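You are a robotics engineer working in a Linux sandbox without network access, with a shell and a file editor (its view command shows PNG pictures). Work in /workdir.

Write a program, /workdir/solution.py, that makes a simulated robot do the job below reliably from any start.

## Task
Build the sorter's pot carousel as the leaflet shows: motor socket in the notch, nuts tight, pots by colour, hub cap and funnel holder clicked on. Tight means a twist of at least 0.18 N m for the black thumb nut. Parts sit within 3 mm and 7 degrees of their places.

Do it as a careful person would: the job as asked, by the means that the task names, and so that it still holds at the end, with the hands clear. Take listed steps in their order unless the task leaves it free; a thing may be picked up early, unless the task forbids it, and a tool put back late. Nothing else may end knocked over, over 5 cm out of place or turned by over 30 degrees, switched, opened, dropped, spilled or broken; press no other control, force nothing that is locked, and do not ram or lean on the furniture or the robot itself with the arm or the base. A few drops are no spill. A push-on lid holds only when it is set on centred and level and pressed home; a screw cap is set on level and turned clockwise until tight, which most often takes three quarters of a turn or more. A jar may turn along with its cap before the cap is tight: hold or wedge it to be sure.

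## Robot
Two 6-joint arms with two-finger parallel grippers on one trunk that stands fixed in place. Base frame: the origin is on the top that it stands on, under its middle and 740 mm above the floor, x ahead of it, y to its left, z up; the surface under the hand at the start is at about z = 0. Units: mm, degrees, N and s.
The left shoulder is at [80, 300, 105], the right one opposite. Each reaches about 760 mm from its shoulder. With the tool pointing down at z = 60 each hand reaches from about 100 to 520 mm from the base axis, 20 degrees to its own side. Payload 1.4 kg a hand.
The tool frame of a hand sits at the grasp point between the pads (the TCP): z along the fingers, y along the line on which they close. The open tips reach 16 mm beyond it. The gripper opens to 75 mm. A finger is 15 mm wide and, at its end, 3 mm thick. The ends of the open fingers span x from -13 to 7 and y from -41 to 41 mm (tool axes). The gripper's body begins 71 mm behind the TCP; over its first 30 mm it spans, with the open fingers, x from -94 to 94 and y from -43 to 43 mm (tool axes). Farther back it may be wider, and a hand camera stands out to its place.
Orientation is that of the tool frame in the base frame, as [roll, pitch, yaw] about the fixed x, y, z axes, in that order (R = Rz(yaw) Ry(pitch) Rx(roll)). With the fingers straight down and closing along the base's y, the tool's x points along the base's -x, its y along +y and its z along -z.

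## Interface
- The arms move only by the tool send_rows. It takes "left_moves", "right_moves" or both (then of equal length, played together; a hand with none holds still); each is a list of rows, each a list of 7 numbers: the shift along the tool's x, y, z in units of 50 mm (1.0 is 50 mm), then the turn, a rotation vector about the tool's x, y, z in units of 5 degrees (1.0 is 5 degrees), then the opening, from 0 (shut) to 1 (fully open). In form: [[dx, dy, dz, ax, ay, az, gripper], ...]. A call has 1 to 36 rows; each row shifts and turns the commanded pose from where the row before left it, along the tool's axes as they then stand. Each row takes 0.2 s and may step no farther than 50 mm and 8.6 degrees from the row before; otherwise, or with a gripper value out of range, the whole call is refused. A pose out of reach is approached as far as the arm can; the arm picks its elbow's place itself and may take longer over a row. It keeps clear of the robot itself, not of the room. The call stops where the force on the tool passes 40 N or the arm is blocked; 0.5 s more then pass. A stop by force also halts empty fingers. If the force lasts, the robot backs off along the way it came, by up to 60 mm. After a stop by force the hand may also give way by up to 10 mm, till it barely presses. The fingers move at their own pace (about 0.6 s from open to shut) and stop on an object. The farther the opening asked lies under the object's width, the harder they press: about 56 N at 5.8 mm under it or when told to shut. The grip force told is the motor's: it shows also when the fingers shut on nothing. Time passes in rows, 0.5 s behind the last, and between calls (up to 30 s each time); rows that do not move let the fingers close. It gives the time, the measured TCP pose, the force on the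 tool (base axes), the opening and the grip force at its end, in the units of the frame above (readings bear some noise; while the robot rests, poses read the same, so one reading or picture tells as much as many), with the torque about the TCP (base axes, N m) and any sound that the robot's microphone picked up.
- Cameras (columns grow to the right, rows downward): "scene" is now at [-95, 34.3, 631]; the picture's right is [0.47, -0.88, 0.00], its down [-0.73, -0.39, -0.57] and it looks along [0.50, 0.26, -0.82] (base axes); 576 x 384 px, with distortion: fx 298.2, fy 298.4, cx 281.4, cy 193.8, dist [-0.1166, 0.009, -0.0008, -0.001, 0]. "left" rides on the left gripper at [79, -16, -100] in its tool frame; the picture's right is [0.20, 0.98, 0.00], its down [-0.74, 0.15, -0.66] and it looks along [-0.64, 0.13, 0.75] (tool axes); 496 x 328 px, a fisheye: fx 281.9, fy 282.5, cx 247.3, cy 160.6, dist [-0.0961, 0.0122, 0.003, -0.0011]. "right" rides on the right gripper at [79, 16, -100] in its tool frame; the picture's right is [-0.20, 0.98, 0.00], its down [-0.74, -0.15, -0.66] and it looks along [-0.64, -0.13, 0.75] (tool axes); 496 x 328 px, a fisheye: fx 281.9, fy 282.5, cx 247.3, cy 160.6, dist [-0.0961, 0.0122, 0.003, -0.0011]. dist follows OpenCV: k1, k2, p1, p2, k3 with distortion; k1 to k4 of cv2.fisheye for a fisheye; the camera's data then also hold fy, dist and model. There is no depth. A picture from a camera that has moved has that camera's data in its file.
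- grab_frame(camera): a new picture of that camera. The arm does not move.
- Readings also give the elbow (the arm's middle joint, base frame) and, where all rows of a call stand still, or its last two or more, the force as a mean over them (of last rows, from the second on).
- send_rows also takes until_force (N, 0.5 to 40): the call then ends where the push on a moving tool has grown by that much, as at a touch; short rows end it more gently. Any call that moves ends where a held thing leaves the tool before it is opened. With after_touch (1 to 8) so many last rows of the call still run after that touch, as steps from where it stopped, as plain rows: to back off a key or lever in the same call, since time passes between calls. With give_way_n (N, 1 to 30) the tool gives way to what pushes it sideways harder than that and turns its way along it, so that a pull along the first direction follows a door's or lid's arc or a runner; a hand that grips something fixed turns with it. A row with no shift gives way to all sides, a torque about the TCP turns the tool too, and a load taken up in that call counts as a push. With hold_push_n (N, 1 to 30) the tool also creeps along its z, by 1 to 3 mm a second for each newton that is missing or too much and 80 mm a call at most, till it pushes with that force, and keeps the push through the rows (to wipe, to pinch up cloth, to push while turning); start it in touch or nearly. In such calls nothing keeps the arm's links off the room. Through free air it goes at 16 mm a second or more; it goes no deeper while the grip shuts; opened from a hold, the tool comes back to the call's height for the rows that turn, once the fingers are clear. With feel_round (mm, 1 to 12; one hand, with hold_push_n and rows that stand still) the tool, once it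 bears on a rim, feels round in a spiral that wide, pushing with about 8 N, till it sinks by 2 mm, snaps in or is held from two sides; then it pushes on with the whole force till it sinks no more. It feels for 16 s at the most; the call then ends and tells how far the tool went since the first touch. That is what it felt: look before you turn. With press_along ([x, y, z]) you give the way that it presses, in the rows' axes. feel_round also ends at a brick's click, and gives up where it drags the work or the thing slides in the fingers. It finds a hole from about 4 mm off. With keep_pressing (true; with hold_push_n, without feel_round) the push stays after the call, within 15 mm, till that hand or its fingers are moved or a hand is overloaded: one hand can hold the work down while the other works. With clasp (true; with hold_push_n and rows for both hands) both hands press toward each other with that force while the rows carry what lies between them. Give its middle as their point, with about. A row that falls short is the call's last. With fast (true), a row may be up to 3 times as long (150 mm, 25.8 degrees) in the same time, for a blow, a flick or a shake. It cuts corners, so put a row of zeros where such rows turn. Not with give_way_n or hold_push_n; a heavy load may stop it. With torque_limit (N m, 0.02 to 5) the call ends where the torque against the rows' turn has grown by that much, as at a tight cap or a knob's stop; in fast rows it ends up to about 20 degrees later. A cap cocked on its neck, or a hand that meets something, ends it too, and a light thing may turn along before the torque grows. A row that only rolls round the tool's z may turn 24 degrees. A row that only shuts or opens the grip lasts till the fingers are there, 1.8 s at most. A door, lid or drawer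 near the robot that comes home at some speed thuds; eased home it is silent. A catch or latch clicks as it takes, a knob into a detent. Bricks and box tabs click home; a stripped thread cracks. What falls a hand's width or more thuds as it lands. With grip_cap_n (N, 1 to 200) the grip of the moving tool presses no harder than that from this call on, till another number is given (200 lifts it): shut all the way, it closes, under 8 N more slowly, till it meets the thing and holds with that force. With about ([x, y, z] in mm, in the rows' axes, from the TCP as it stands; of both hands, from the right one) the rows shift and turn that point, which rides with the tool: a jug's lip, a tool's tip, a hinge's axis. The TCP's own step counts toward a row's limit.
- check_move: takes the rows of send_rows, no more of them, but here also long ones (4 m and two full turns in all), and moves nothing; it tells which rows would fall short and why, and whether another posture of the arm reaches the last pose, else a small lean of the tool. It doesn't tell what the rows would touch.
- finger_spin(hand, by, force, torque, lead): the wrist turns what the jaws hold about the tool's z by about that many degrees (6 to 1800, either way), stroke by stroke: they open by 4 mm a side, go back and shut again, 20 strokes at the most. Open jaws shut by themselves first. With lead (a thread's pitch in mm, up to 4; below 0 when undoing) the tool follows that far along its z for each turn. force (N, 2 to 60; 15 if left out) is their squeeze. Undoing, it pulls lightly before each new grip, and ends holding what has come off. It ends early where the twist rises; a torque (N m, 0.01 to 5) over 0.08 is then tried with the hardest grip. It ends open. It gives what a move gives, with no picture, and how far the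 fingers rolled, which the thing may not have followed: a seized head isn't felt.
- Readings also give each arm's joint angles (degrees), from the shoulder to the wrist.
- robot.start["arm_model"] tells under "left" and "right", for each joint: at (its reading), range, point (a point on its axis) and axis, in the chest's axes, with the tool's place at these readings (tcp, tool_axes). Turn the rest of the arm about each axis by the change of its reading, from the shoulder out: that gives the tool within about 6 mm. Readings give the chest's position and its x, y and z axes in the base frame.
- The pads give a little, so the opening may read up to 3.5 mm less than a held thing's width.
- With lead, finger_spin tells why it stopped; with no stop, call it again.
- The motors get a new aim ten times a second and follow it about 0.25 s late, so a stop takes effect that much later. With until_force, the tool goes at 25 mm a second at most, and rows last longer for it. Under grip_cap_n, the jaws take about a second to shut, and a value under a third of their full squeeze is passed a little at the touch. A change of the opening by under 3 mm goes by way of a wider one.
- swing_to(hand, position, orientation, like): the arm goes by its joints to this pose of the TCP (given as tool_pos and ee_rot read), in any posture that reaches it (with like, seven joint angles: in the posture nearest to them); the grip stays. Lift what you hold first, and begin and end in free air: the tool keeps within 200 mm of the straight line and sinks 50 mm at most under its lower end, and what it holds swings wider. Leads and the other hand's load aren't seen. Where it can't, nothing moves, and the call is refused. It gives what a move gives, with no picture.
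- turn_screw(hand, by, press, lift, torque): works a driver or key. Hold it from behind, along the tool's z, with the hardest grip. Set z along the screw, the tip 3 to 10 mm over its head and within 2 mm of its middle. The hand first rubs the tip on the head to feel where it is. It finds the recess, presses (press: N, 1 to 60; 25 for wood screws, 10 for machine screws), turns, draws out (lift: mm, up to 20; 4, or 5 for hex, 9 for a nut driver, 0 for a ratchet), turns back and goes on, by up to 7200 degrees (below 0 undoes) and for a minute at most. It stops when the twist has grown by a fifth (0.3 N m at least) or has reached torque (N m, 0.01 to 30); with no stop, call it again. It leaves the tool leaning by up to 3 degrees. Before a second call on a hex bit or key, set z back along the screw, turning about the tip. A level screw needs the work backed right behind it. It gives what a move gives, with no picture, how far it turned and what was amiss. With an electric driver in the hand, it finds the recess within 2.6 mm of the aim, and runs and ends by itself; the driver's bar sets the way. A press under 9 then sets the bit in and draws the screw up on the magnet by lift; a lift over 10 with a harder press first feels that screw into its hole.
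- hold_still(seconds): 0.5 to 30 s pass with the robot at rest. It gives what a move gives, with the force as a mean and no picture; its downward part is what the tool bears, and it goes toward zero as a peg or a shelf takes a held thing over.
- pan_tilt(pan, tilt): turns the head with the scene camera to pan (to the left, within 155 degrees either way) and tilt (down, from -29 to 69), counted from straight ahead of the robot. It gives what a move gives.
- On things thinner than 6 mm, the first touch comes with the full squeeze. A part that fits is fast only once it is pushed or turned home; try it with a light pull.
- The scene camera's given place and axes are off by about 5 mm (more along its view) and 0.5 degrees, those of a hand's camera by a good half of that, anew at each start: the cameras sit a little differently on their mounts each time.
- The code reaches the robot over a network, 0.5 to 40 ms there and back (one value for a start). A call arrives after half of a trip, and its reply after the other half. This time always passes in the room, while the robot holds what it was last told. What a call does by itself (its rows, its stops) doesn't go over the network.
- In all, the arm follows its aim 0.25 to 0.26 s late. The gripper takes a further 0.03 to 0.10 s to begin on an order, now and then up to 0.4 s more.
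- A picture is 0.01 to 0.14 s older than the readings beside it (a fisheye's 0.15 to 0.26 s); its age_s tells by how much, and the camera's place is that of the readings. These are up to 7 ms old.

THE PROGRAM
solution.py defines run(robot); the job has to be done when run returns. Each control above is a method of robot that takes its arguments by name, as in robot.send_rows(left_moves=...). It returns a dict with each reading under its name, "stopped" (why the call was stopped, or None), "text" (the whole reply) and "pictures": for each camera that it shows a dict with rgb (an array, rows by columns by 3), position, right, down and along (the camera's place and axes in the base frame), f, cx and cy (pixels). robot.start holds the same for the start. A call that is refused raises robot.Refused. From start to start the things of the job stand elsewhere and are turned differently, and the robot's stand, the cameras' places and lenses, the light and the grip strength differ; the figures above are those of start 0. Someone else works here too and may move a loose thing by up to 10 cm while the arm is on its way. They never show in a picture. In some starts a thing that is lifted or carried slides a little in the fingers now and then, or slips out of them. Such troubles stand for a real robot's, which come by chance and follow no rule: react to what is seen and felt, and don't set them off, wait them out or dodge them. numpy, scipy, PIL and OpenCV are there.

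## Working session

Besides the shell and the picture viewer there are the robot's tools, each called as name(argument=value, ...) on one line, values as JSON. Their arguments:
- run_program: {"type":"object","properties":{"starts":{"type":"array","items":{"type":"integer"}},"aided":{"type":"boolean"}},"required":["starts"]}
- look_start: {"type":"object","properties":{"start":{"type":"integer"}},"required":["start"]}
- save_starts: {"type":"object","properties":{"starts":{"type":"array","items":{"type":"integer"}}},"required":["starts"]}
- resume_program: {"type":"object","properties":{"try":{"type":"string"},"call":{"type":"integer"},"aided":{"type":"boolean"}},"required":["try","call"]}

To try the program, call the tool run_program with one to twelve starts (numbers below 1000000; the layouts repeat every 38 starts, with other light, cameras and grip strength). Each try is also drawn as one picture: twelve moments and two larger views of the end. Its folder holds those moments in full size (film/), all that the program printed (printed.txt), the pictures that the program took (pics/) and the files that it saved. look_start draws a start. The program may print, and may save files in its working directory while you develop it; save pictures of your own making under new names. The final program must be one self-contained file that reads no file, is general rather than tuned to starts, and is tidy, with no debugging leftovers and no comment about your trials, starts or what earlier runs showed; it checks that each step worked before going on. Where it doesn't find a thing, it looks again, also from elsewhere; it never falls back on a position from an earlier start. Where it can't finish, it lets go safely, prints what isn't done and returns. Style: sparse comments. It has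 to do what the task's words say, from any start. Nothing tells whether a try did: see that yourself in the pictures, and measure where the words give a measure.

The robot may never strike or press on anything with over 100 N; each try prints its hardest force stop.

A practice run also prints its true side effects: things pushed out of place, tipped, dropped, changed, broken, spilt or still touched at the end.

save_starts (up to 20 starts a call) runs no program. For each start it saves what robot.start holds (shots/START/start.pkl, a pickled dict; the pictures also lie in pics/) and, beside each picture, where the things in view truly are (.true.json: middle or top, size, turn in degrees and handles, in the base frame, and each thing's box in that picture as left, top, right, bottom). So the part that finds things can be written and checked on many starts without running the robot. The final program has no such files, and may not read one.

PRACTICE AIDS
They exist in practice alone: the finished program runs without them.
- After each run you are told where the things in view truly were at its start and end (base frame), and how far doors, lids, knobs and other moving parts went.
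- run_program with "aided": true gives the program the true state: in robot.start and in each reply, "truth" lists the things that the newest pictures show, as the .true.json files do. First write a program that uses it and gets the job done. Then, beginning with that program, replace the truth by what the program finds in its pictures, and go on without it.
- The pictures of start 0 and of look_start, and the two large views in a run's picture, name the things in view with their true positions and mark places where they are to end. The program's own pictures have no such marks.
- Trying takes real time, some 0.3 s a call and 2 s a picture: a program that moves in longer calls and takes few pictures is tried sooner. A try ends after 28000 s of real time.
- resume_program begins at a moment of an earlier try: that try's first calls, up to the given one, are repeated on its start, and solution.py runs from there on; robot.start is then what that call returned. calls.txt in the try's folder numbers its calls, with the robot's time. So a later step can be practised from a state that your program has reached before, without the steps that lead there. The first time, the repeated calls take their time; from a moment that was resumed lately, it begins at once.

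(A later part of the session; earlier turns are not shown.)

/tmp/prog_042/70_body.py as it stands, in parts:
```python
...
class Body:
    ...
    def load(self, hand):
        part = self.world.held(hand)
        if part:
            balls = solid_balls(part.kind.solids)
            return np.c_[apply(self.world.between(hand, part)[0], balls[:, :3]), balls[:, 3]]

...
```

run_program(starts=[1026,1027,1031,1056,1029,1033,1035,1040,1047,1053,1055,1063])

```text
start 1026: the program ran to its end; ended at 1003 s after 480 calls; force stops 0; side effects: none; picture: runs/042_start1026/film.png
truly, at the start (base frame, mm): carousel base middle [245.0, 356.0, 94.0], turned 94.0 degrees; stepper motor middle [241.0, 148.0, 53.0], turned -57.0 degrees; motor plate middle [342.0, 102.0, 15.0], turned -90.0 degrees; turntable middle [388.0, 675.0, 15.0], turned -90.0 degrees; red sorting pot middle [251.0, 582.0, 22.0], turned -65.0 degrees; yellow sorting pot middle [402.0, 547.0, 22.0], turned 9.0 degrees; green sorting pot middle [248.0, 731.0, 22.0], turned -90.0 degrees; blue sorting pot middle [121.0, 500.0, 18.0], turned -23.0 degrees; feed funnel middle [438.0, -21.0, 31.0], turned -90.0 degrees; black thumb nut middle [100.0, 163.0, 7.0], turned 168.0 degrees; black thumb nut middle [258.0, -47.0, 11.0], turned 119.0 degrees; hub cap middle [468.0, 442.0, 8.0], turned 155.0 degrees; funnel holder middle [435.0, 97.0, 14.0], turned -90.0 degrees; teal club t-shirt middle [346.0, -242.0, 37.0], its own corners (two of the hem, then the upper outer ends) [[412.0, -248.0, 6.0], [336.0, -265.0, 6.0], [315.0, -143.0, 5.0], [392.0, -316.0, 7.0]], the middle of its top edge [238.0, -192.0, 6.0], 18% lying open; shirt basket middle [340.0, -232.0, 40.0],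 turned 180.0 degrees; carousel leaflet middle [612.0, 340.0, 133.0], turned -88.0 degrees
truly, at the end (base frame, mm): carousel base middle [245.0, 355.0, 94.0], turned 94.0 degrees; turntable middle [247.0, 331.0, 98.0], turned -86.0 degrees; red sorting pot middle [243.0, 389.0, 109.0], turned -170.0 degrees; yellow sorting pot middle [188.0, 327.0, 109.0], turned 5.0 degrees; green sorting pot middle [250.0, 272.0, 109.0], turned -84.0 degrees; blue sorting pot middle [306.0, 334.0, 109.0], turned -77.0 degrees; feed funnel middle [243.0, 389.0, 169.0], turned -72.0 degrees; hub cap middle [247.0, 331.0, 117.0], turned 89.0 degrees; funnel holder middle [242.0, 408.0, 181.0], turned 94.0 degrees; teal club t-shirt middle [339.0, -251.0, 40.0], its own corners (two of the hem, then the upper outer ends) [[413.0, -249.0, 6.0], [333.0, -265.0, 5.0], [315.0, -143.0, 5.0], [392.0, -316.0, 7.0]], the middle of its top edge [237.0, -193.0, 6.0], 17% lying open; shirt basket middle [340.0, -232.0, 40.0], turned 180.0 degrees; grey pot tray middle [350.0, 633.0, 5.0], turned -90.0 degrees

start 1027: the program ran to its end; ended at 1112 s after 530 calls; force stops 0; side effects: none; picture: runs/042_start1027/film.png
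truly, at the start (base frame, mm): carousel base middle [345.0, 348.0, 94.0], turned 79.0 degrees; stepper motor middle [160.0, 125.0, 49.0], turned 114.0 degrees; motor plate middle [342.0, 102.0, 15.0], turned -90.0 degrees; turntable middle [388.0, 675.0, 15.0], turned -90.0 degrees; red sorting pot middle [98.0, 489.0, 18.0], turned -164.0 degrees; yellow sorting pot middle [358.0, 533.0, 22.0], turned -90.0 degrees; green sorting pot middle [122.0, 650.0, 18.0], turned -41.0 degrees; blue sorting pot middle [280.0, 529.0, 22.0], turned -32.0 degrees; feed funnel middle [438.0, -21.0, 31.0], turned -90.0 degrees; black thumb nut middle [187.0, 19.0, 7.0], turned -146.0 degrees; black thumb nut middle [311.0, -43.0, 11.0], turned 42.0 degrees; hub cap middle [475.0, 450.0, 8.0], turned -128.0 degrees; funnel holder middle [435.0, 96.0, 14.0], turned -90.0 degrees; teal club t-shirt middle [343.0, -241.0, 38.0], its own corners (two of the hem, then the upper outer ends) [[412.0, -248.0, 6.0], [336.0, -265.0, 5.0], [315.0, -144.0, 5.0], [392.0, -316.0, 7.0]], the middle of its top edge [238.0, -191.0, 6.0], 18% lying open; shirt basket middle [340.0, -232.0, 40.0], turned 180.0 degrees; carousel leaflet middle [606.0, 318.0, 133.0], turned -90.0 degrees
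truly, at the end (base frame, mm): carousel base middle [345.0, 345.0, 94.0], turned 78.0 degrees; turntable middle [339.0, 321.0, 98.0], turned -12.0 degrees; red sorting pot middle [351.0, 378.0, 109.0], turned 76.0 degrees; yellow sorting pot middle [281.0, 333.0, 109.0], turned -118.0 degrees; green sorting pot middle [327.0, 263.0, 109.0], turned -148.0 degrees; blue sorting pot middle [397.0, 310.0, 109.0], turned -101.0 degrees; feed funnel middle [352.0, 379.0, 169.0], turned 30.0 degrees; hub cap middle [339.0, 322.0, 117.0], turned 110.0 degrees; funnel holder middle [356.0, 397.0, 181.0], turned 79.0 degrees; teal club t-shirt middle [339.0, -250.0, 39.0], its own corners (two of the hem, then the upper outer ends) [[413.0, -250.0, 6.0], [333.0, -265.0, 6.0], [314.0, -143.0, 5.0], [392.0, -315.0, 7.0]], the middle of its top edge [238.0, -192.0, 6.0], 17% lying open; shirt basket middle [340.0, -232.0, 40.0], turned 180.0 degrees; grey pot tray middle [350.0, 633.0, 5.0], turned -90.0 degrees; carousel leaflet middle [606.0, 318.0, 133.0], turned -90.0 degrees

start 1031: the program ran to its end; ended at 1179 s after 564 calls; force stops 0; side effects: none; picture: runs/042_start1031/film.png
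truly, at the start (base frame, mm): carousel base middle [284.0, 332.0, 94.0], turned -160.0 degrees; stepper motor middle [149.0, 124.0, 49.0], turned -7.0 degrees; motor plate middle [342.0, 102.0, 15.0], turned -90.0 degrees; turntable middle [388.0, 675.0, 15.0], turned -90.0 degrees; red sorting pot middle [186.0, 662.0, 18.0], turned -18.0 degrees; yellow sorting pot middle [380.0, 546.0, 22.0], turned -81.0 degrees; green sorting pot middle [76.0, 706.0, 18.0], turned 144.0 degrees; blue sorting pot middle [103.0, 467.0, 18.0], turned 36.0 degrees; feed funnel middle [398.0, -56.0, 27.0], turned -79.0 degrees; black thumb nut middle [226.0, 43.0, 11.0], turned -151.0 degrees; black thumb nut middle [325.0, -26.0, 11.0], turned -48.0 degrees; hub cap middle [467.0, 445.0, 8.0], turned 126.0 degrees; funnel holder middle [433.0, 39.0, 14.0], turned 149.0 degrees; teal club t-shirt middle [344.0, -242.0, 38.0], its own corners (two of the hem, then the upper outer ends) [[412.0, -247.0, 6.0], [336.0, -265.0, 6.0], [315.0, -144.0, 5.0], [392.0, -315.0, 7.0]], the middle of its top edge [238.0, -192.0, 6.0], 18% lying open; shirt basket middle [340.0, -232.0, 40.0], turned 180.0 degrees; carousel leaflet middle [615.0, 301.0, 133.0], turned -89.0 degrees
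truly, at the end (base frame, mm): carousel base middle [283.0, 331.0, 94.0], turned -160.0 degrees; turntable middle [307.0, 340.0, 98.0], turned -158.0 degrees; red sorting pot middle [252.0, 318.0, 109.0], turned -70.0 degrees; yellow sorting pot middle [329.0, 285.0, 109.0], turned -108.0 degrees; green sorting pot middle [362.0, 362.0, 109.0], turned 83.0 degrees; blue sorting pot middle [285.0, 395.0, 111.0], turned 51.0 degrees; feed funnel middle [250.0, 319.0, 169.0], turned 19.0 degrees; funnel holder middle [234.0, 313.0, 181.0], turned -159.0 degrees; teal club t-shirt middle [379.0, -264.0, 44.0], its own corners (two of the hem, then the upper outer ends) [[444.0, -232.0, 6.0], [392.0, -270.0, 16.0], [366.0, -206.0, 5.0], [449.0, -298.0, 7.0]], the middle of its top edge [278.0, -240.0, 6.0], 15% lying open; shirt basket middle [340.0, -232.0, 40.0], turned 180.0 degrees; grey pot tray middle [350.0, 633.0, 5.0], turned -90.0 degrees

start 1056: the program ran to its end; ended at 1400 s after 646 calls; force stops 0; side effects: none; picture: runs/042_start1056/film.png
truly, at the start (base frame, mm): carousel base middle [279.0, 326.0, 94.0], turned 167.0 degrees; stepper motor middle [115.0, 146.0, 49.0], turned -60.0 degrees; motor plate middle [342.0, 102.0, 15.0], turned -90.0 degrees; turntable middle [388.0, 675.0, 15.0], turned -90.0 degrees; red sorting pot middle [104.0, 637.0, 18.0], turned 69.0 degrees; yellow sorting pot middle [358.0, 533.0, 22.0], turned -90.0 degrees; green sorting pot middle [235.0, 748.0, 22.0], turned 60.0 degrees; blue sorting pot middle [123.0, 486.0, 18.0], turned -151.0 degrees; feed funnel middle [571.0, -19.0, 23.0], turned 101.0 degrees; black thumb nut middle [320.0, 9.0, 11.0], turned -162.0 degrees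; black thumb nut middle [299.0, -61.0, 11.0], turned 167.0 degrees; hub cap middle [427.0, 549.0, 12.0], turned -85.0 degrees; funnel holder middle [435.0, 97.0, 14.0], turned -90.0 degrees; teal club t-shirt middle [344.0, -241.0, 37.0], its own corners (two of the hem, then the upper outer ends) [[412.0, -248.0, 6.0], [336.0, -265.0, 6.0], [315.0, -144.0, 5.0], [392.0, -315.0, 7.0]], the middle of its top edge [238.0, -192.0, 6.0], 18% lying open; shirt basket middle [340.0, -232.0, 40.0], turned 180.0 degrees; carousel leaflet middle [610.0, 330.0, 133.0], turned -91.0 degrees
truly, at the end (base frame, mm): carousel base middle [276.0, 327.0, 94.0], turned 167.0 degrees; turntable middle [300.0, 321.0, 98.0], turned 76.0 degrees; red sorting pot middle [243.0, 334.0, 109.0], turned 13.0 degrees; yellow sorting pot middle [286.0, 263.0, 109.0], turned 160.0 degrees; green sorting pot middle [357.0, 306.0, 109.0], turned 105.0 degrees; blue sorting pot middle [314.0, 378.0, 109.0], turned 163.0 degrees; feed funnel middle [242.0, 335.0, 168.0], turned -90.0 degrees; hub cap middle [300.0, 321.0, 117.0], turned 96.0 degrees; funnel holder middle [225.0, 339.0, 181.0], turned 167.0 degrees; teal club t-shirt middle [340.0, -245.0, 39.0], its own corners (two of the hem, then the upper outer ends) [[412.0, -248.0, 6.0], [334.0, -266.0, 5.0], [315.0, -143.0, 5.0], [392.0, -315.0, 7.0]], the middle of its top edge [238.0, -192.0, 6.0], 18% lying open; shirt basket middle [340.0, -232.0, 40.0], turned 180.0 degrees; grey pot tray middle [350.0, 633.0, 5.0], turned -90.0 degrees; carousel leaflet middle [610.0, 330.0, 133.0], turned -91.0 degrees

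start 1029: the program ran to its end; ended at 1073 s after 505 calls; force stops 0; side effects: none; picture: runs/042_start1029/film.png
truly, at the start (base frame, mm): carousel base middle [331.0, -83.0, 94.0], turned -5.0 degrees; stepper motor middle [258.0, -241.0, 53.0], turned -90.0 degrees; motor plate middle [342.0, -298.0, 15.0], turned -90.0 degrees; turntable middle [388.0, 275.0, 15.0], turned -90.0 degrees; red sorting pot middle [161.0, 246.0, 18.0], turned -105.0 degrees; yellow sorting pot middle [358.0, 133.0, 22.0], turned -90.0 degrees; green sorting pot middle [242.0, 297.0, 22.0], turned 113.0 degrees; blue sorting pot middle [283.0, 151.0, 22.0], turned -177.0 degrees; feed funnel middle [599.0, -374.0, 23.0], turned -140.0 degrees; black thumb nut middle [256.0, -304.0, 11.0], turned -111.0 degrees; black thumb nut middle [224.0, -427.0, 12.0], turned -169.0 degrees; hub cap middle [411.0, 43.0, 8.0], turned 112.0 degrees; funnel holder middle [435.0, -304.0, 14.0], turned -90.0 degrees; white motor tray middle [350.0, -333.0, 20.0], turned -90.0 degrees; grey pot tray middle [350.0, 233.0, 5.0], turned -90.0 degrees; green plug middle [260.0, 432.0, 7.0], turned 180.0 degrees
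truly, at the end (base frame, mm): carousel base middle [330.0, -84.0, 94.0], turned -5.0 degrees; turntable middle [306.0, -82.0, 98.0], turned 175.0 degrees; red sorting pot middle [364.0, -87.0, 109.0], turned 73.0 degrees; yellow sorting pot middle [311.0, -24.0, 109.0], turned -120.0 degrees; green sorting pot middle [247.0, -77.0, 109.0], turned 39.0 degrees; blue sorting pot middle [300.0, -140.0, 109.0], turned -1.0 degrees; feed funnel middle [364.0, -87.0, 168.0], turned -95.0 degrees; hub cap middle [306.0, -82.0, 117.0], turned -64.0 degrees; funnel holder middle [382.0, -89.0, 180.0], turned -5.0 degrees; blue plug middle [207.0, 434.0, 7.0], turned -180.0 degrees; green plug middle [260.0, 432.0, 7.0], turned 180.0 degrees; white motor tray middle [350.0, -333.0, 20.0], turned -90.0 degrees; teal club t-shirt middle [331.0, -642.0, 39.0], its own corners (two of the hem, then the upper outer ends) [[412.0, -647.0, 6.0], [336.0, -665.0, 5.0], [315.0, -544.0, 5.0], [392.0, -715.0, 7.0]], the middle of its top edge [239.0, -589.0, 6.0], 17% lying open; shirt basket middle [340.0, -632.0, 40.0], turned 180.0 degrees; grey pot tray middle [350.0, 233.0, 5.0], turned -90.0 degrees

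start 1033: the program ran to its end; ended at 1155 s after 542 calls; force stops 0; side effects: none; picture: runs/042_start1033/film.png
truly, at the start (base frame, mm): carousel base middle [312.0, 158.0, 94.0], turned -90.0 degrees; stepper motor middle [144.0, 36.0, 49.0], turned 174.0 degrees; motor plate middle [342.0, -98.0, 15.0], turned -90.0 degrees; turntable middle [388.0, 475.0, 15.0], turned -90.0 degrees; red sorting pot middle [257.0, 365.0, 22.0], turned 3.0 degrees; yellow sorting pot middle [358.0, 333.0, 22.0], turned -90.0 degrees; green sorting pot middle [26.0, 481.0, 18.0], turned 131.0 degrees; blue sorting pot middle [159.0, 332.0, 18.0], turned 53.0 degrees; feed funnel middle [463.0, -152.0, 24.0], turned 58.0 degrees; black thumb nut middle [242.0, -93.0, 11.0], turned 48.0 degrees; black thumb nut middle [327.0, -232.0, 11.0], turned -171.0 degrees; hub cap middle [419.0, 221.0, 8.0], turned -50.0 degrees; funnel holder middle [450.0, -80.0, 14.0], turned -60.0 degrees; teal club t-shirt middle [331.0, -442.0, 39.0], its own corners (two of the hem, then the upper outer ends) [[412.0, -447.0, 6.0], [336.0, -465.0, 5.0], [315.0, -344.0, 5.0], [392.0, -515.0, 7.0]], the middle of its top edge [239.0, -389.0, 6.0], 17% lying open; shirt basket middle [340.0, -432.0, 40.0], turned 180.0 degrees; grey pot tray middle [350.0, 433.0, 5.0], turned -90.0 degrees
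truly, at the end (base frame, mm): carousel base middle [311.0, 159.0, 94.0], turned -90.0 degrees; turntable middle [312.0, 184.0, 98.0], turned -179.0 degrees; red sorting pot middle [312.0, 125.0, 109.0], turned -90.0 degrees; yellow sorting pot middle [370.0, 185.0, 109.0], turned -62.0 degrees; green sorting pot middle [310.0, 243.0, 109.0], turned 77.0 degrees; blue sorting pot middle [253.0, 183.0, 109.0], turned -142.0 degrees; feed funnel middle [312.0, 125.0, 168.0], turned 117.0 degrees; hub cap middle [312.0, 184.0, 117.0], turned -59.0 degrees; funnel holder middle [312.0, 107.0, 180.0], turned -91.0 degrees; teal club t-shirt middle [331.0, -442.0, 39.0], its own corners (two of the hem, then the upper outer ends) [[412.0, -447.0, 6.0], [336.0, -465.0, 5.0], [315.0, -344.0, 5.0], [392.0, -515.0, 7.0]], the middle of its top edge [239.0, -389.0, 6.0], 17% lying open; shirt basket middle [340.0, -432.0, 40.0], turned 180.0 degrees; grey pot tray middle [350.0, 433.0, 5.0], turned -90.0 degrees; green plug middle [260.0, 632.0, 7.0], turned 180.0 degrees

start 1035: the program ran to its end; ended at 1206 s after 569 calls; force stops 0; side effects: none; picture: runs/042_start1035/film.png
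truly, at the start (base frame, mm): carousel base middle [366.0, 266.0, 94.0], turned -10.0 degrees; stepper motor middle [277.0, 23.0, 53.0], turned -64.0 degrees; motor plate middle [342.0, 2.0, 15.0], turned -90.0 degrees; turntable middle [388.0, 575.0, 15.0], turned -90.0 degrees; red sorting pot middle [255.0, 484.0, 22.0], turned -161.0 degrees; yellow sorting pot middle [358.0, 433.0, 22.0], turned -90.0 degrees; green sorting pot middle [248.0, 631.0, 22.0], turned -90.0 degrees; blue sorting pot middle [198.0, 311.0, 18.0], turned 47.0 degrees; feed funnel middle [517.0, -148.0, 20.0], turned -95.0 degrees; black thumb nut middle [201.0, -51.0, 9.0], turned -23.0 degrees; black thumb nut middle [111.0, -187.0, 7.0], turned -55.0 degrees; hub cap middle [421.0, 420.0, 12.0], turned 126.0 degrees; funnel holder middle [429.0, -38.0, 14.0], turned -156.0 degrees; teal club t-shirt middle [331.0, -342.0, 39.0], its own corners (two of the hem, then the upper outer ends) [[412.0, -347.0, 6.0], [336.0, -365.0, 5.0], [315.0, -244.0, 5.0], [392.0, -415.0, 7.0]], the middle of its top edge [239.0, -290.0, 6.0], 17% lying open; shirt basket middle [340.0, -332.0, 40.0], turned 180.0 degrees; carousel leaflet middle [612.0, 279.0, 133.0], turned -89.0 degrees
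truly, at the end (base frame, mm): carousel base middle [363.0, 265.0, 94.0], turned -11.0 degrees; turntable middle [339.0, 270.0, 98.0], turned -100.0 degrees; red sorting pot middle [398.0, 259.0, 109.0], turned 137.0 degrees; yellow sorting pot middle [350.0, 329.0, 109.0], turned -106.0 degrees; green sorting pot middle [281.0, 280.0, 109.0], turned -141.0 degrees; blue sorting pot middle [329.0, 212.0, 109.0], turned -96.0 degrees; feed funnel middle [397.0, 258.0, 169.0], turned 163.0 degrees; hub cap middle [339.0, 269.0, 117.0], turned 14.0 degrees; funnel holder middle [414.0, 254.0, 181.0], turned -11.0 degrees; teal club t-shirt middle [331.0, -342.0, 39.0], its own corners (two of the hem, then the upper outer ends) [[412.0, -347.0, 6.0], [336.0, -365.0, 5.0], [315.0, -244.0, 5.0], [392.0, -415.0, 7.0]], the middle of its top edge [239.0, -290.0, 6.0], 17% lying open; shirt basket middle [340.0, -332.0, 40.0], turned 180.0 degrees; grey pot tray middle [350.0, 533.0, 5.0], turned -90.0 degrees

start 1040: the program ran to its end; ended at 1317 s after 601 calls; force stops 0; side effects: none; picture: runs/042_start1040/film.png
truly, at the start (base frame, mm): carousel base middle [321.0, 173.0, 94.0], turned 173.0 degrees; stepper motor middle [95.0, -52.0, 49.0], turned -150.0 degrees; motor plate middle [346.0, -95.0, 15.0], turned -92.0 degrees; turntable middle [388.0, 475.0, 15.0], turned -90.0 degrees; red sorting pot middle [248.0, 501.0, 22.0], turned 0.0 degrees; yellow sorting pot middle [358.0, 333.0, 22.0], turned -90.0 degrees; green sorting pot middle [106.0, 484.0, 18.0], turned -1.0 degrees; blue sorting pot middle [260.0, 329.0, 22.0], turned 71.0 degrees; feed funnel middle [385.0, -248.0, 27.0], turned 157.0 degrees; black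 thumb nut middle [225.0, -143.0, 12.0], turned 24.0 degrees; black thumb nut middle [308.0, -235.0, 11.0], turned -171.0 degrees; hub cap middle [442.0, 333.0, 12.0], turned -90.0 degrees; funnel holder middle [439.0, -104.0, 14.0], turned -92.0 degrees; teal club t-shirt middle [331.0, -442.0, 39.0], its own corners (two of the hem, then the upper outer ends) [[412.0, -447.0, 6.0], [336.0, -465.0, 5.0], [315.0, -344.0, 5.0], [392.0, -515.0, 7.0]], the middle of its top edge [239.0, -389.0, 6.0], 17% lying open; shirt basket middle [340.0, -432.0, 40.0], turned 180.0 degrees; grey pot tray middle [350.0, 433.0, 5.0], turned -90.0 degrees
truly, at the end (base frame, mm): carousel base middle [321.0, 174.0, 94.0], turned 172.0 degrees; stepper motor middle [346.0, 174.0, 70.0], turned 172.0 degrees; motor plate middle [345.0, 171.0, 64.0], turned -8.0 degrees; turntable middle [345.0, 170.0, 98.0], turned -97.0 degrees; red sorting pot middle [287.0, 179.0, 109.0], turned -54.0 degrees; yellow sorting pot middle [338.0, 112.0, 109.0], turned -159.0 degrees; green sorting pot middle [403.0, 163.0, 109.0], turned -92.0 degrees; blue sorting pot middle [353.0, 229.0, 109.0], turned 77.0 degrees; feed funnel middle [286.0, 178.0, 169.0], turned 165.0 degrees; hub cap middle [345.0, 170.0, 117.0], turned -94.0 degrees; funnel holder middle [269.0, 181.0, 181.0], turned 172.0 degrees; teal club t-shirt middle [331.0, -442.0, 39.0], its own corners (two of the hem, then the upper outer ends) [[412.0, -447.0, 6.0], [336.0, -465.0, 5.0], [315.0, -344.0, 5.0], [392.0, -515.0, 7.0]], the middle of its top edge [239.0, -389.0, 6.0], 17% lying open; grey pot tray middle [350.0, 433.0, 5.0], turned -90.0 degrees; shirt basket middle [340.0, -432.0, 40.0], turned 180.0 degrees

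start 1047: the program ran to its end; ended at 1195 s after 565 calls; force stops 0; side effects: none; picture: runs/042_start1047/film.png
truly, at the start (base frame, mm): carousel base middle [280.0, 178.0, 94.0], turned 179.0 degrees; stepper motor middle [196.0, 57.0, 49.0], turned -176.0 degrees; motor plate middle [342.0, -98.0, 15.0], turned -90.0 degrees; turntable middle [388.0, 475.0, 15.0], turned -90.0 degrees; red sorting pot middle [256.0, 463.0, 22.0], turned 34.0 degrees; yellow sorting pot middle [317.0, 321.0, 22.0], turned -12.0 degrees; green sorting pot middle [248.0, 531.0, 22.0], turned -90.0 degrees; blue sorting pot middle [235.0, 328.0, 22.0], turned -15.0 degrees; feed funnel middle [438.0, -221.0, 31.0], turned -90.0 degrees; black thumb nut middle [166.0, -157.0, 7.0], turned -9.0 degrees; black thumb nut middle [298.0, -195.0, 11.0], turned 129.0 degrees; hub cap middle [449.0, 206.0, 8.0], turned -54.0 degrees; funnel holder middle [436.0, -108.0, 14.0], turned 39.0 degrees; teal club t-shirt middle [331.0, -442.0, 39.0], its own corners (two of the hem, then the upper outer ends) [[412.0, -447.0, 6.0], [336.0, -465.0, 5.0], [315.0, -344.0, 5.0], [392.0, -515.0, 7.0]], the middle of its top edge [239.0, -389.0, 6.0], 17% lying open; shirt basket middle [340.0, -432.0, 40.0], turned 180.0 degrees; grey pot tray middle [350.0, 433.0, 5.0], turned -90.0 degrees
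truly, at the end (base frame, mm): carousel base middle [277.0, 177.0, 94.0], turned 180.0 degrees; turntable middle [302.0, 177.0, 98.0], turned 180.0 degrees; red sorting pot middle [243.0, 177.0, 109.0], turned -23.0 degrees; yellow sorting pot middle [303.0, 118.0, 109.0], turned -64.0 degrees; green sorting pot middle [362.0, 176.0, 109.0], turned -162.0 degrees; blue sorting pot middle [302.0, 237.0, 109.0], turned -88.0 degrees; feed funnel middle [243.0, 177.0, 169.0], turned -119.0 degrees; hub cap middle [302.0, 177.0, 117.0], turned -34.0 degrees; funnel holder middle [224.0, 177.0, 181.0], turned 180.0 degrees; teal club t-shirt middle [331.0, -442.0, 39.0], its own corners (two of the hem, then the upper outer ends) [[412.0, -447.0, 6.0], [336.0, -465.0, 5.0], [315.0, -344.0, 5.0], [392.0, -515.0, 7.0]], the middle of its top edge [239.0, -389.0, 6.0], 17% lying open; shirt basket middle [340.0, -432.0, 40.0], turned 180.0 degrees; grey pot tray middle [350.0, 433.0, 5.0], turned -90.0 degrees

start 1053: the program ran to its end; ended at 1273 s after 597 calls; force stops 0; side effects: none; picture: runs/042_start1053/film.png
truly, at the start (base frame, mm): carousel base middle [324.0, 178.0, 94.0], turned 179.0 degrees; stepper motor middle [146.0, -54.0, 49.0], turned -13.0 degrees; motor plate middle [342.0, -98.0, 15.0], turned -90.0 degrees; turntable middle [388.0, 475.0, 15.0], turned -90.0 degrees; red sorting pot middle [184.0, 449.0, 18.0], turned 62.0 degrees; yellow sorting pot middle [381.0, 335.0, 22.0], turned 126.0 degrees; green sorting pot middle [124.0, 536.0, 18.0], turned -70.0 degrees; blue sorting pot middle [242.0, 376.0, 22.0], turned -104.0 degrees; feed funnel middle [502.0, -219.0, 23.0], turned 56.0 degrees; black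 thumb nut middle [192.0, -143.0, 7.0], turned -97.0 degrees; black thumb nut middle [255.0, -234.0, 11.0], turned -177.0 degrees; hub cap middle [442.0, 333.0, 12.0], turned -90.0 degrees; funnel holder middle [441.0, -117.0, 14.0], turned 111.0 degrees; grey pot tray middle [350.0, 433.0, 5.0], turned -90.0 degrees; teal club t-shirt middle [331.0, -442.0, 39.0], its own corners (two of the hem, then the upper outer ends) [[412.0, -447.0, 6.0], [336.0, -465.0, 5.0], [315.0, -344.0, 5.0], [392.0, -515.0, 7.0]], the middle of its top edge [239.0, -389.0, 6.0], 17% lying open; shirt basket middle [340.0, -432.0, 40.0], turned 180.0 degrees
truly, at the end (base frame, mm): carousel base middle [320.0, 177.0, 94.0], turned 180.0 degrees; turntable middle [346.0, 177.0, 98.0], turned 180.0 degrees; red sorting pot middle [288.0, 178.0, 109.0], turned 44.0 degrees; yellow sorting pot middle [346.0, 118.0, 109.0], turned 89.0 degrees; green sorting pot middle [406.0, 177.0, 109.0], turned -155.0 degrees; blue sorting pot middle [347.0, 236.0, 109.0], turned -100.0 degrees; feed funnel middle [287.0, 177.0, 167.0], turned 105.0 degrees; funnel holder middle [268.0, 177.0, 180.0], turned 180.0 degrees; teal club t-shirt middle [331.0, -442.0, 39.0], its own corners (two of the hem, then the upper outer ends) [[412.0, -447.0, 6.0], [336.0, -465.0, 5.0], [315.0, -344.0, 5.0], [392.0, -515.0, 7.0]], the middle of its top edge [239.0, -389.0, 6.0], 17% lying open; shirt basket middle [340.0, -432.0, 40.0], turned 180.0 degrees; grey pot tray middle [350.0, 433.0, 5.0], turned -90.0 degrees; blue plug middle [207.0, 634.0, 7.0], turned -180.0 degrees; green plug middle [260.0, 632.0, 7.0], turned 180.0 degrees; white motor tray middle [350.0, -133.0, 20.0], turned -90.0 degrees

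start 1055: the program ran to its end; ended at 1246 s after 567 calls; force stops 0; side effects: none; picture: runs/042_start1055/film.png
truly, at the start (base frame, mm): carousel base middle [285.0, 132.0, 94.0], turned 160.0 degrees; stepper motor middle [131.0, -102.0, 49.0], turned -168.0 degrees; motor plate middle [342.0, -98.0, 15.0], turned -90.0 degrees; turntable middle [388.0, 475.0, 15.0], turned -90.0 degrees; red sorting pot middle [89.0, 447.0, 18.0], turned 134.0 degrees; yellow sorting pot middle [358.0, 333.0, 22.0], turned -90.0 degrees; green sorting pot middle [245.0, 515.0, 22.0], turned 20.0 degrees; blue sorting pot middle [161.0, 343.0, 18.0], turned 95.0 degrees; feed funnel middle [513.0, -223.0, 19.0], turned 65.0 degrees; black thumb nut middle [291.0, -100.0, 11.0], turned -70.0 degrees; black thumb nut middle [180.0, -166.0, 7.0], turned -111.0 degrees; hub cap middle [370.0, 267.0, 8.0], turned 64.0 degrees; funnel holder middle [435.0, -104.0, 14.0], turned -90.0 degrees; teal club t-shirt middle [331.0, -442.0, 39.0], its own corners (two of the hem, then the upper outer ends) [[412.0, -447.0, 6.0], [336.0, -465.0, 5.0], [315.0, -344.0, 5.0], [392.0, -515.0, 7.0]], the middle of its top edge [239.0, -389.0, 6.0], 17% lying open; shirt basket middle [340.0, -432.0, 40.0], turned 180.0 degrees; grey pot tray middle [350.0, 433.0, 5.0], turned -90.0 degrees
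truly, at the end (base frame, mm): carousel base middle [285.0, 131.0, 94.0], turned 159.0 degrees; turntable middle [307.0, 122.0, 98.0], turned -111.0 degrees; red sorting pot middle [253.0, 143.0, 109.0], turned 81.0 degrees; yellow sorting pot middle [286.0, 67.0, 109.0], turned -149.0 degrees; green sorting pot middle [363.0, 101.0, 109.0], turned -58.0 degrees; blue sorting pot middle [328.0, 178.0, 109.0], turned 74.0 degrees; feed funnel middle [253.0, 145.0, 168.0], turned 174.0 degrees; hub cap middle [307.0, 122.0, 117.0], turned -71.0 degrees; funnel holder middle [236.0, 151.0, 180.0], turned 161.0 degrees; teal club t-shirt middle [331.0, -442.0, 39.0], its own corners (two of the hem, then the upper outer ends) [[412.0, -447.0, 6.0], [336.0, -465.0, 5.0], [315.0, -344.0, 5.0], [392.0, -515.0, 7.0]], the middle of its top edge [239.0, -389.0, 6.0], 17% lying open; shirt basket middle [340.0, -432.0, 40.0], turned 180.0 degrees; grey pot tray middle [350.0, 433.0, 5.0], turned -90.0 degrees; white motor tray middle [350.0, -133.0, 20.0], turned -90.0 degrees

start 1063: the program ran to its end; ended at 228 s after 86 calls; force stops 0; side effects: none; picture: runs/042_start1063/film.png
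truly, at the start (base frame, mm): carousel base middle [259.0, 175.0, 94.0], turned -171.0 degrees; stepper motor middle [223.0, 33.0, 49.0], turned 90.0 degrees; motor plate middle [342.0, -98.0, 15.0], turned -90.0 degrees; turntable middle [388.0, 475.0, 15.0], turned -90.0 degrees; red sorting pot middle [183.0, 452.0, 18.0], turned -126.0 degrees; yellow sorting pot middle [358.0, 333.0, 22.0], turned -90.0 degrees; green sorting pot middle [90.0, 471.0, 18.0], turned -131.0 degrees; blue sorting pot middle [188.0, 351.0, 18.0], turned 143.0 degrees; feed funnel middle [393.0, -237.0, 27.0], turned 175.0 degrees; black thumb nut middle [175.0, -116.0, 7.0], turned -80.0 degrees; black thumb nut middle [332.0, -214.0, 11.0], turned 51.0 degrees; hub cap middle [423.0, 313.0, 12.0], turned -40.0 degrees; funnel holder middle [435.0, -104.0, 14.0], turned -90.0 degrees; teal club t-shirt middle [331.0, -442.0, 39.0], its own corners (two of the hem, then the upper outer ends) [[412.0, -447.0, 6.0], [336.0, -465.0, 5.0], [315.0, -344.0, 5.0], [392.0, -515.0, 7.0]], the middle of its top edge [239.0, -389.0, 6.0], 17% lying open; shirt basket middle [340.0, -432.0, 40.0], turned 180.0 degrees; grey pot tray middle [350.0, 433.0, 5.0], turned -90.0 degrees
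truly, at the end (base frame, mm): carousel base middle [259.0, 175.0, 94.0], turned -171.0 degrees; stepper motor middle [284.0, 182.0, 70.0], turned -171.0 degrees; motor plate middle [74.0, 59.0, 3.0], turned -90.0 degrees; turntable middle [388.0, 475.0, 15.0], turned -90.0 degrees; red sorting pot middle [183.0, 452.0, 18.0], turned -126.0 degrees; yellow sorting pot middle [358.0, 333.0, 22.0], turned -90.0 degrees; blue sorting pot middle [188.0, 351.0, 18.0], turned 143.0 degrees; feed funnel middle [393.0, -237.0, 27.0], turned 175.0 degrees; black thumb nut middle [175.0, -116.0, 7.0], turned -80.0 degrees; black thumb nut middle [332.0, -214.0, 11.0], turned 51.0 degrees; hub cap middle [423.0, 313.0, 12.0], turned -40.0 degrees; funnel holder middle [435.0, -104.0, 14.0], turned -90.0 degrees; teal club t-shirt middle [331.0, -442.0, 39.0], its own corners (two of the hem, then the upper outer ends) [[412.0, -447.0, 6.0], [336.0, -465.0, 5.0], [315.0, -344.0, 5.0], [392.0, -515.0, 7.0]], the middle of its top edge [239.0, -389.0, 6.0], 17% lying open; shirt basket middle [340.0, -432.0, 40.0], turned 180.0 degrees; grey pot tray middle [350.0, 433.0, 5.0], turned -90.0 degrees
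```

```bash
cd /workdir; for s in 1026 1027 1031 1056 1029 1033 1035 1040 1047 1053 1055 1063; do echo "== $s: $(grep -E 'hooked|pulled|helper' runs/042_start$s/log.txt | sed -E 's/\[[0-9]+\] //; s/hooked \[ *([-0-9.e+]+).*/\1/' | tr '\n' ' ' | cut -c1-200)"; grep -E "TROUBLE|TEXT|Stopped|Not done|built|slid" runs/042_start$s/log.txt | grep -v "torque grew\|heard: snap" | cut -c1-130 | head -8; done; sed -n '/CK.*plate/,$p' runs/042_start1063/log.txt | cut -c1-160 | head -60
```

```text
== 1026: 26. 22.47 -55.64 
The carousel is built.
== 1027: 26. 22.84 -50.26 
The carousel is built.
== 1031: 26. 26. 26. 26. 26. pulled 2.12 [-1.8, 2.8, -2.7] pulled 2.12 [-1.8, 2.8, -2.7] pulled 2.12 [-1.8, 2.8, -2.7] pulled 2.12 [-1.8, 2.8, -2.7] helper [ -87.75 -121.12] 5.47 6.92 9.31 10.12 5.51 pulled 3.
[388] slid?
[442] slid?
The carousel is built.
== 1056: 26. 24.1 -42.92 
The carousel is built.
== 1029: 
[351] TROUBLE the blue pot does not sit in its place
The carousel is built.
== 1033: 
The carousel is built.
== 1035: -69.71 
The carousel is built.
== 1040: 
The carousel is built.
== 1047: 
The carousel is built.
== 1053: 
[438] slid?
[440] slid?
[481] TROUBLE the red pot is not where it was
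The carousel is built.
== 1055: 
[30] TROUBLE the motor is not where it was
[43] TROUBLE the motor is not where it was
The carousel is built.
== 1063: 
[80] TROUBLE no grasp brings the plate to its place
[80] TROUBLE no grasp brings the plate to its place
[82] TROUBLE no grasp brings the plate to its place
[82] TROUBLE no grasp brings the plate to its place
[82] TROUBLE no grasp brings the plate to its place
Stopped: the plate could not be mounted (no grasp brings the plate to its place).
Not done: plate, first nut, second nut, turntable, cap, blue pot, green pot, yellow pot, red pot, holder, funnel.
CK 56 plate  t=134 cpu=40 real=220
[56] leg plate right True
  look 59 r PLATE 0.88, holder 0.96, second 0.87
  settle miss [-0.8 -1.1 -2.8] [-0.1  0.3  0.2 -0.1 -0.   0.1]
  look 61 r PLATE 0.91, holder 0.98, second 0.70
  look 65 r PLATE 0.91, holder 0.99
[65] round 1.08
[66] gripped 41.0 42
  look 68 r PLATE 0.89, holder 0.98, second 0.74
  look 70 r base 0.77, PLATE 0.93
  look 75 r base 0.63, PLATE 0.96
[75] leg plate left False
  look 78 l PLATE 0.98, second 0.97
  look 80 l PLATE 0.00, second 0.90
  find plate left [26. 28.  3.] yaw 168 tilt 0
[80] TROUBLE no grasp brings the plate to its place
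[80] TROUBLE no grasp brings the plate to its place
  look 82 l base 0.92, PLATE 0.00
  find plate left [74. 59.  3.] yaw 90 tilt 0
[82] TROUBLE no grasp brings the plate to its place
[82] TROUBLE no grasp brings the plate to its place
[82] TROUBLE no grasp brings the plate to its place
Stopped: the plate could not be mounted (no grasp brings the plate to its place).
Not done: plate, first nut, second nut, turntable, cap, blue pot, green pot, yellow pot, red pot, holder, funnel.
```

```bash
cd /workdir; grep -E "hooked|pulled|helper|TEXT|CK.*motor" runs/042_start1031/log.txt | cut -c1-110 | head -50; grep -E "hooked" runs/042_start1035/log.txt; sed -n '/CK.*blue pot/,/CK.*green/p' runs/042_start1031/log.txt | cut -c1-140; sed -n '175,306p' prog/50_plan.py; ls runs/042_start1031/pics | head -40 | tr '\n' ' '
```

```text
[6] hooked [ 26.   -83.37] 1
[8] hooked [ 26.   -77.74] 14
[10] hooked [ 26.   -86.53] 22
[12] hooked [ 26.   -81.75] 24
[14] hooked [ 26.   -82.07] 22
[25] pulled 2.12 [-1.8, 2.8, -2.7]
[25] pulled 2.12 [-1.8, 2.8, -2.7]
[25] pulled 2.12 [-1.8, 2.8, -2.7]
[25] pulled 2.12 [-1.8, 2.8, -2.7]
[29] helper [ -87.75 -121.12]
[32] hooked [  5.47 -85.24] 1
[34] hooked [  6.92 -85.73] 18
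[36] hooked [  9.31 -83.31] 14
[38] hooked [ 10.12 -83.96] 26
[40] hooked [  5.51 -85.73] 16
[51] pulled 3.23 [-0.7, 3.2, -3.2]
[51] pulled 3.23 [-0.7, 3.2, -3.2]
[51] pulled 3.23 [-0.7, 3.2, -3.2]
[51] pulled 3.23 [-0.7, 3.2, -3.2]
[55] helper [ -92.75 -135.79]
[58] hooked [ -9.53 -83.96] 1
CK 76 motor  t=135 cpu=45 real=929
   TEXT 197 send_rows stopped in row 22 (left hand): the torque grew by the amount asked; the commanded pose i
   TEXT 202 send_rows stopped in row 16 (left hand): the torque grew by the amount asked; the commanded pose i
   TEXT 216 send_rows stopped in row 10 (left hand): the torque grew by the amount asked; the commanded pose i
   TEXT 252 send_rows stopped in row 4 (left hand): the torque grew by the amount asked; the commanded pose is
   TEXT 257 send_rows stopped in row 3 (left hand): the torque grew by the amount asked; the commanded pose is
   TEXT 336 send_rows stopped in row 4 (left hand): the torque grew by the amount asked; the commanded pose is
   TEXT 341 send_rows stopped in row 3 (left hand): the torque grew by the amount asked; the commanded pose is
   TEXT 401 send_rows heard: snap
   TEXT 525 send_rows heard: snap
[6] hooked [-69.71 -53.75] 1
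CK 405 blue pot  t=887 cpu=71 real=1976
[405] leg blue pot left False
  look 407 l base 0.82, turnta 0.92, plate 0.87, BLUEPO 0.62
  find blue pot left [112. 465.  19.] yaw 2 tilt 0
  settle miss [-0.5 -2.3  0.1] [ 0.1 -0.4  0.2  0.3  0.   0.2]
  look 409 l base 0.83, turnta 0.89, BLUEPO 0.58
  find blue pot left [113. 466.  18.] yaw 0 tilt 0
  look 411 l base 0.84, turnta 0.87, plate 0.74, BLUEPO 0.59, greenp 0.87
[411] round 2.8
  look 415 l base 0.86, turnta 0.79, plate 0.83, BLUEPO 0.58, greenp 0.78
[415] round 1.51
[416] gripped 43.7 45
  look 418 l base 0.90, turnta 0.84, plate 0.96, BLUEPO 0.52, greenp 0.78
  look 420 l BASE 0.00, TURNTA 0.93, BLUEPO 0.51, cap 0.82
  look 422 l BASE 0.00, TURNTA 0.96, BLUEPO 0.54, cap 0.78
  look 427 l BASE 0.00, TURNTA 0.87, BLUEPO 0.59, cap 0.76
[427] gate 8.7 [0 0] [-0.87 -0.97  3.42 -0.28  1.58  0.25]
  look 431 l BASE 0.00, turnta 0.95, BLUEPO 0.63, cap 0.79
[431] released 0.63 [ 1.04 -0.44  1.49 -1.8  -1.75  0.24]
CK 431 green pot  t=933 cpu=73 real=2024


def squeeze(tips, rest):
    """A cost for narrow gaps at the finger tips and elsewhere."""
    cost = np.maximum(4 - tips, 0) ** 2 / 12 + np.maximum(14 - rest, 0) ** 2 / 40
    return np.where((tips > 0.2) & (rest > 1.5), cost, np.inf)


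# ---------------------------------------------------------------- grasps and their sequence

SEATS = {'motor': shift(0, 0, 21), 'plate': shift(0, 0, 61), 'first nut': shift(50, 0, 67), 'second nut': shift(-50, 0, 67),
         'turntable': shift(0, 0, 87), 'cap': shift(0, 0, 109),
         **{f'{c} pot': rz(a) @ shift(59, 0, 91) for c, a in COLOURS.items()},
         'holder': shift(112, 0, 171), 'funnel': shift(59, 0, 145.4)}
GATES = {'motor': [13.4], 'plate': [57, 26, 12.4], 'nut': [6.5], 'turntable': [20], 'cap': [9], 'pot': [8.7],
         'holder': [15.3], 'funnel': [32]}
SPREAD, LIFT = 16, 22


class Grasps:
    """All grasps of a part; those that its symmetry makes alike share a family."""

    def __init__(self, part, grips=None):
        grips, period = grips or part.kind.grips, 360 // (part.kind.turns or 24)
        rows = [(grip, azimuth, lean) for grip in grips for azimuth in grip.azimuths for lean in grip.leans]
        self.grip, self.lean = [row[0] for row in rows], np.array([row[2] for row in rows], float)
        self.pose = np.array([grip.pose(azimuth, lean) for grip, azimuth, lean in rows])
        self.cost = np.minimum(np.abs(self.lean) / 24, 2) ** 2 + np.array([grip.cost for grip in self.grip])
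        keys = [(grips.index(grip), azimuth % period, lean) for grip, azimuth, lean in rows]
        self.family = np.unique(keys, axis=0, return_inverse=True)[1].ravel()
        self.opening = np.array([min(grip.width + SPREAD, 75) for grip in self.grip])

    def costs(self, room, T, rise, check=True, least=2.5):
        """The cost of each grasp with the part at T, and at rise mm over it."""
        tool = T[..., None, :, :] @ self.pose
        q = [room.joints(P) for P in (tool, shift(0, 0, rise) @ tool, tool @ shift(0, 0, -22))]
        cost = strain(q[0]) + 0.3 * strain(q[1], least) + 0.1 * strain(q[2], least) + self.cost
        cost = np.where(tool[..., 2, 2] < -0.2, cost, np.inf)
        for k in range(3 if check else 0):
            for opening in np.unique(self.opening):
                ok = np.isfinite(cost) & (self.opening == opening)
                if ok.any():
                    cost[ok] += squeeze(*room.clearance(q[k][ok], opening)) * (1 if k == 0 else 0.3)
        return cost

    def hidden(self, room, T):
        """Whether something stands between the camera and the part at T, as the hand closes in on it."""
        eyes = (T @ self.pose @ shift(0, 0, -10) @ camera_mount(room.hand))[:, None, :3, 3]
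        points = apply(T, np.array([grip.point for grip in self.grip]))[:, None]
        return room.distance(points + (eyes - points) * np.linspace(0.2, 0.9, 14)[:, None], within=5).min(1) < 3

    def pinching(self, room, T):
        """How nearly the finger tips would catch something else, a tray's rim for one, as they close on the part at T."""
        tips, gaps = FINGER_BALLS[FINGER_BALLS[:, 2] > 0], []
        for side in (1, -1):
            for closed in np.linspace(0, SPREAD, 4):
                P = (tips[:, :3] + np.outer((self.opening - closed) / 2, (0, 1, 0))[:, None]) * (1, side, 1)
                gaps.append((room.distance(apply(T @ self.pose, P), within=10) - tips[:, 3]).min(1))
        return ramp(np.min(gaps, 0), 2.5, -1)

    def best(self, cost):
        """The least cost in each family."""
        order = np.argsort(self.family, kind='stable')
        return np.minimum.reduceat(cost[..., order], np.flatnonzero(np.diff(self.family[order], prepend=-1)), -1)


def staging(world, room, part):
    """Poses to put a part down in on its way, the poses that it then rests in, and what each costs."""
    kind, ys = part.kind, [world.pose(p)[1, 3] for p in world.known() if 'tray' in p.name or p.name == 'base']
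    walls = (room.solids[:, 5] != 2) | (room.solids[:, 3] < 100)
    grid = np.mgrid[110:471:10, min(ys) - 120:max(ys) + 120:10].reshape(2, -1).T
    gap = room.distance(np.c_[grid, np.full(len(grid), 8.0)][:, None], walls, 150)[:, 0]
    spots, poses = [], []
    for k in np.argsort(np.abs(grid[:, 1]) / 15 - np.minimum(gap, kind.shape.radius + 25)):
        if gap[k] > kind.shape.points[:, 1].max() + 8 and len(spots) < 22 and all(norm(grid[k] - s) > 50 for s in spots):
            spots.append(grid[k])
    for p in spots:
        for yaw in range(0, 360 // (kind.turns or 24), 15):
            T = resting(kind.shape, shift(*p, 0) @ rz(yaw) @ shift(*-kind.shape.middle), floor_at(world, p)[0])
            poses.append((T, T, 3.0 if part.name == 'funnel' else 0.0))
        if part.name == 'funnel' and tilt(world.pose(part)) > 30:
            for yaw in range(0, 360, 20):
                lying, tipped = (resting(kind.shape, shift(*p, 0) @ rz(yaw) @ ry(a) @ shift(0, 0, -23), floor_at(world, p)[0])
                                 for a in (73.3, 100))
                poses += [(lying, lying, 1.0), (tipped, lying, 4.0)]
    if not poses:
        raise Trouble(f'there is no room to put the {part.name} down')
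    put, get, extra = (np.array(column) for column in zip(*poses))
    balls = solid_balls(kind.solids)
    gap = (room.distance(apply(put, balls[:, :3]), walls) - balls[:, 3]).min(1)
    return put, get, np.where(gap > 5, extra + np.maximum(20 - gap, 0) / 8, np.inf)


def next_leg(world, part, goal, barred, toll):
    """The hand, the grasp and the pose to bring the part to next: the goal, or a stop that is worth the toll."""
    grasps, now, rise = Grasps(part), world.pose(part), GATES[sort_of(part)][0] + 6
    rooms = [Room(world, hand, [part], parked=True) for hand in world.hands]
    pick = np.array([grasps.costs(room, now, LIFT) + 4 * grasps.hidden(room, now) for room in rooms])
    pick += 25 * grasps.pinching(rooms[0], now) ** 2
    for hand, tool in barred:
        alike = norm((now @ grasps.pose - tool)[:, :3, :3], axis=(1, 2)) < 0.4
        pick[world.hands.index(hand), alike] += 3
    first = grasps.best(pick)
    last = grasps.best(np.array([grasps.costs(room, goal, rise) for room in rooms]))
    total, stop = first + last, None
    if total.min() > toll:
        put, get, extra = staging(world, rooms[0], part)
        down, up = (np.stack([grasps.best(grasps.costs(room, T, 20, False)) for room in rooms], 1) for T in (put, get))
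        checked = set()
        while True:
            one = (up + last).min((1, 2)) + extra + toll
            onward = (down + one[:, None, None]).min(0)
            two = (up + onward).min((1, 2)) + extra + toll
            ways = first + down + np.minimum(one, two)[:, None, None]
            k = int(np.argmin(ways.min((1, 2))))
            if ways[k].min() >= total.min():
                break
            todo = {k}
            if two[k] < one[k]:
                family = np.unravel_index(np.argmin(up[k] + onward), onward.shape)
                todo.add(int(np.argmin(down[:, family[0], family[1]] + one)))
            if todo <= checked:
                total, stop = ways[k], put[k]
                break
            for k in todo - checked:
                down[k], up[k] = ([grasps.best(grasps.costs(room, T[k], 20)) for room in rooms] for T in (put, get))
            checked |= todo
    if not np.isfinite(total.min()):
        raise Trouble(f'no grasp brings the {part.name} to its place')
    h, family = np.unravel_index(np.argmin(total), total.shape)
    k = int(np.argmin(np.where(grasps.family == family, pick[h], np.inf)))
    return world.hands[h], grasps.grip[k], grasps.pose[k], stop
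000_left.json 000_left.png 000_right.json 000_right.png 000_scene.json 000_scene.png 001_left.json 001_left.png 003_right.json 003_right.png 006_right.json 006_right.png 009_right.json 009_right.png 012_right.json 012_right.png 015_right.json 015_right.png 018_right.json 018_right.png 020_scene.json 020_scene.png 022_scene.json 022_scene.png 024_scene.json 024_scene.png 036_left.json 036_left.png 040_right.json 040_right.png 043_right.json 043_right.png 045_right.json 045_right.png 048_right.json 048_right.png 050_right.json 050_right.png 053_scene.json 053_scene.png 
```

```bash
cd /workdir; python3 - <<'E'
import cv2,numpy as np,glob
ims=[cv2.resize(cv2.imread(f'runs/042_start1063/o{n:03d}.jpg'),(465,308)) for n in (75,78,80,82)]
import pickle
fs=sorted(glob.glob('runs/042_start1031/v*.pkl'),key=lambda f:int(f.split('/v')[-1][:-4]))[:34]
k=0
for f in fs:
    d=pickle.load(open(f,'rb'))
    if d['camera']=='right':
        im=cv2.resize(d['data']['rgb'][...,::-1].copy(),(465,308)); cv2.putText(im,f.split('/')[-1],(5,20),0,.7,(0,255,255),2); ims.append(im)
ims=ims[:4]+ims[4::1][3:15]
ims+=[ims[-1]*0]*(16-len(ims))
cv2.imwrite('view/b.png',np.vstack([np.hstack(ims[k:k+4]) for k in (0,4,8,12)]))
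E
```

```text
(no output)
```

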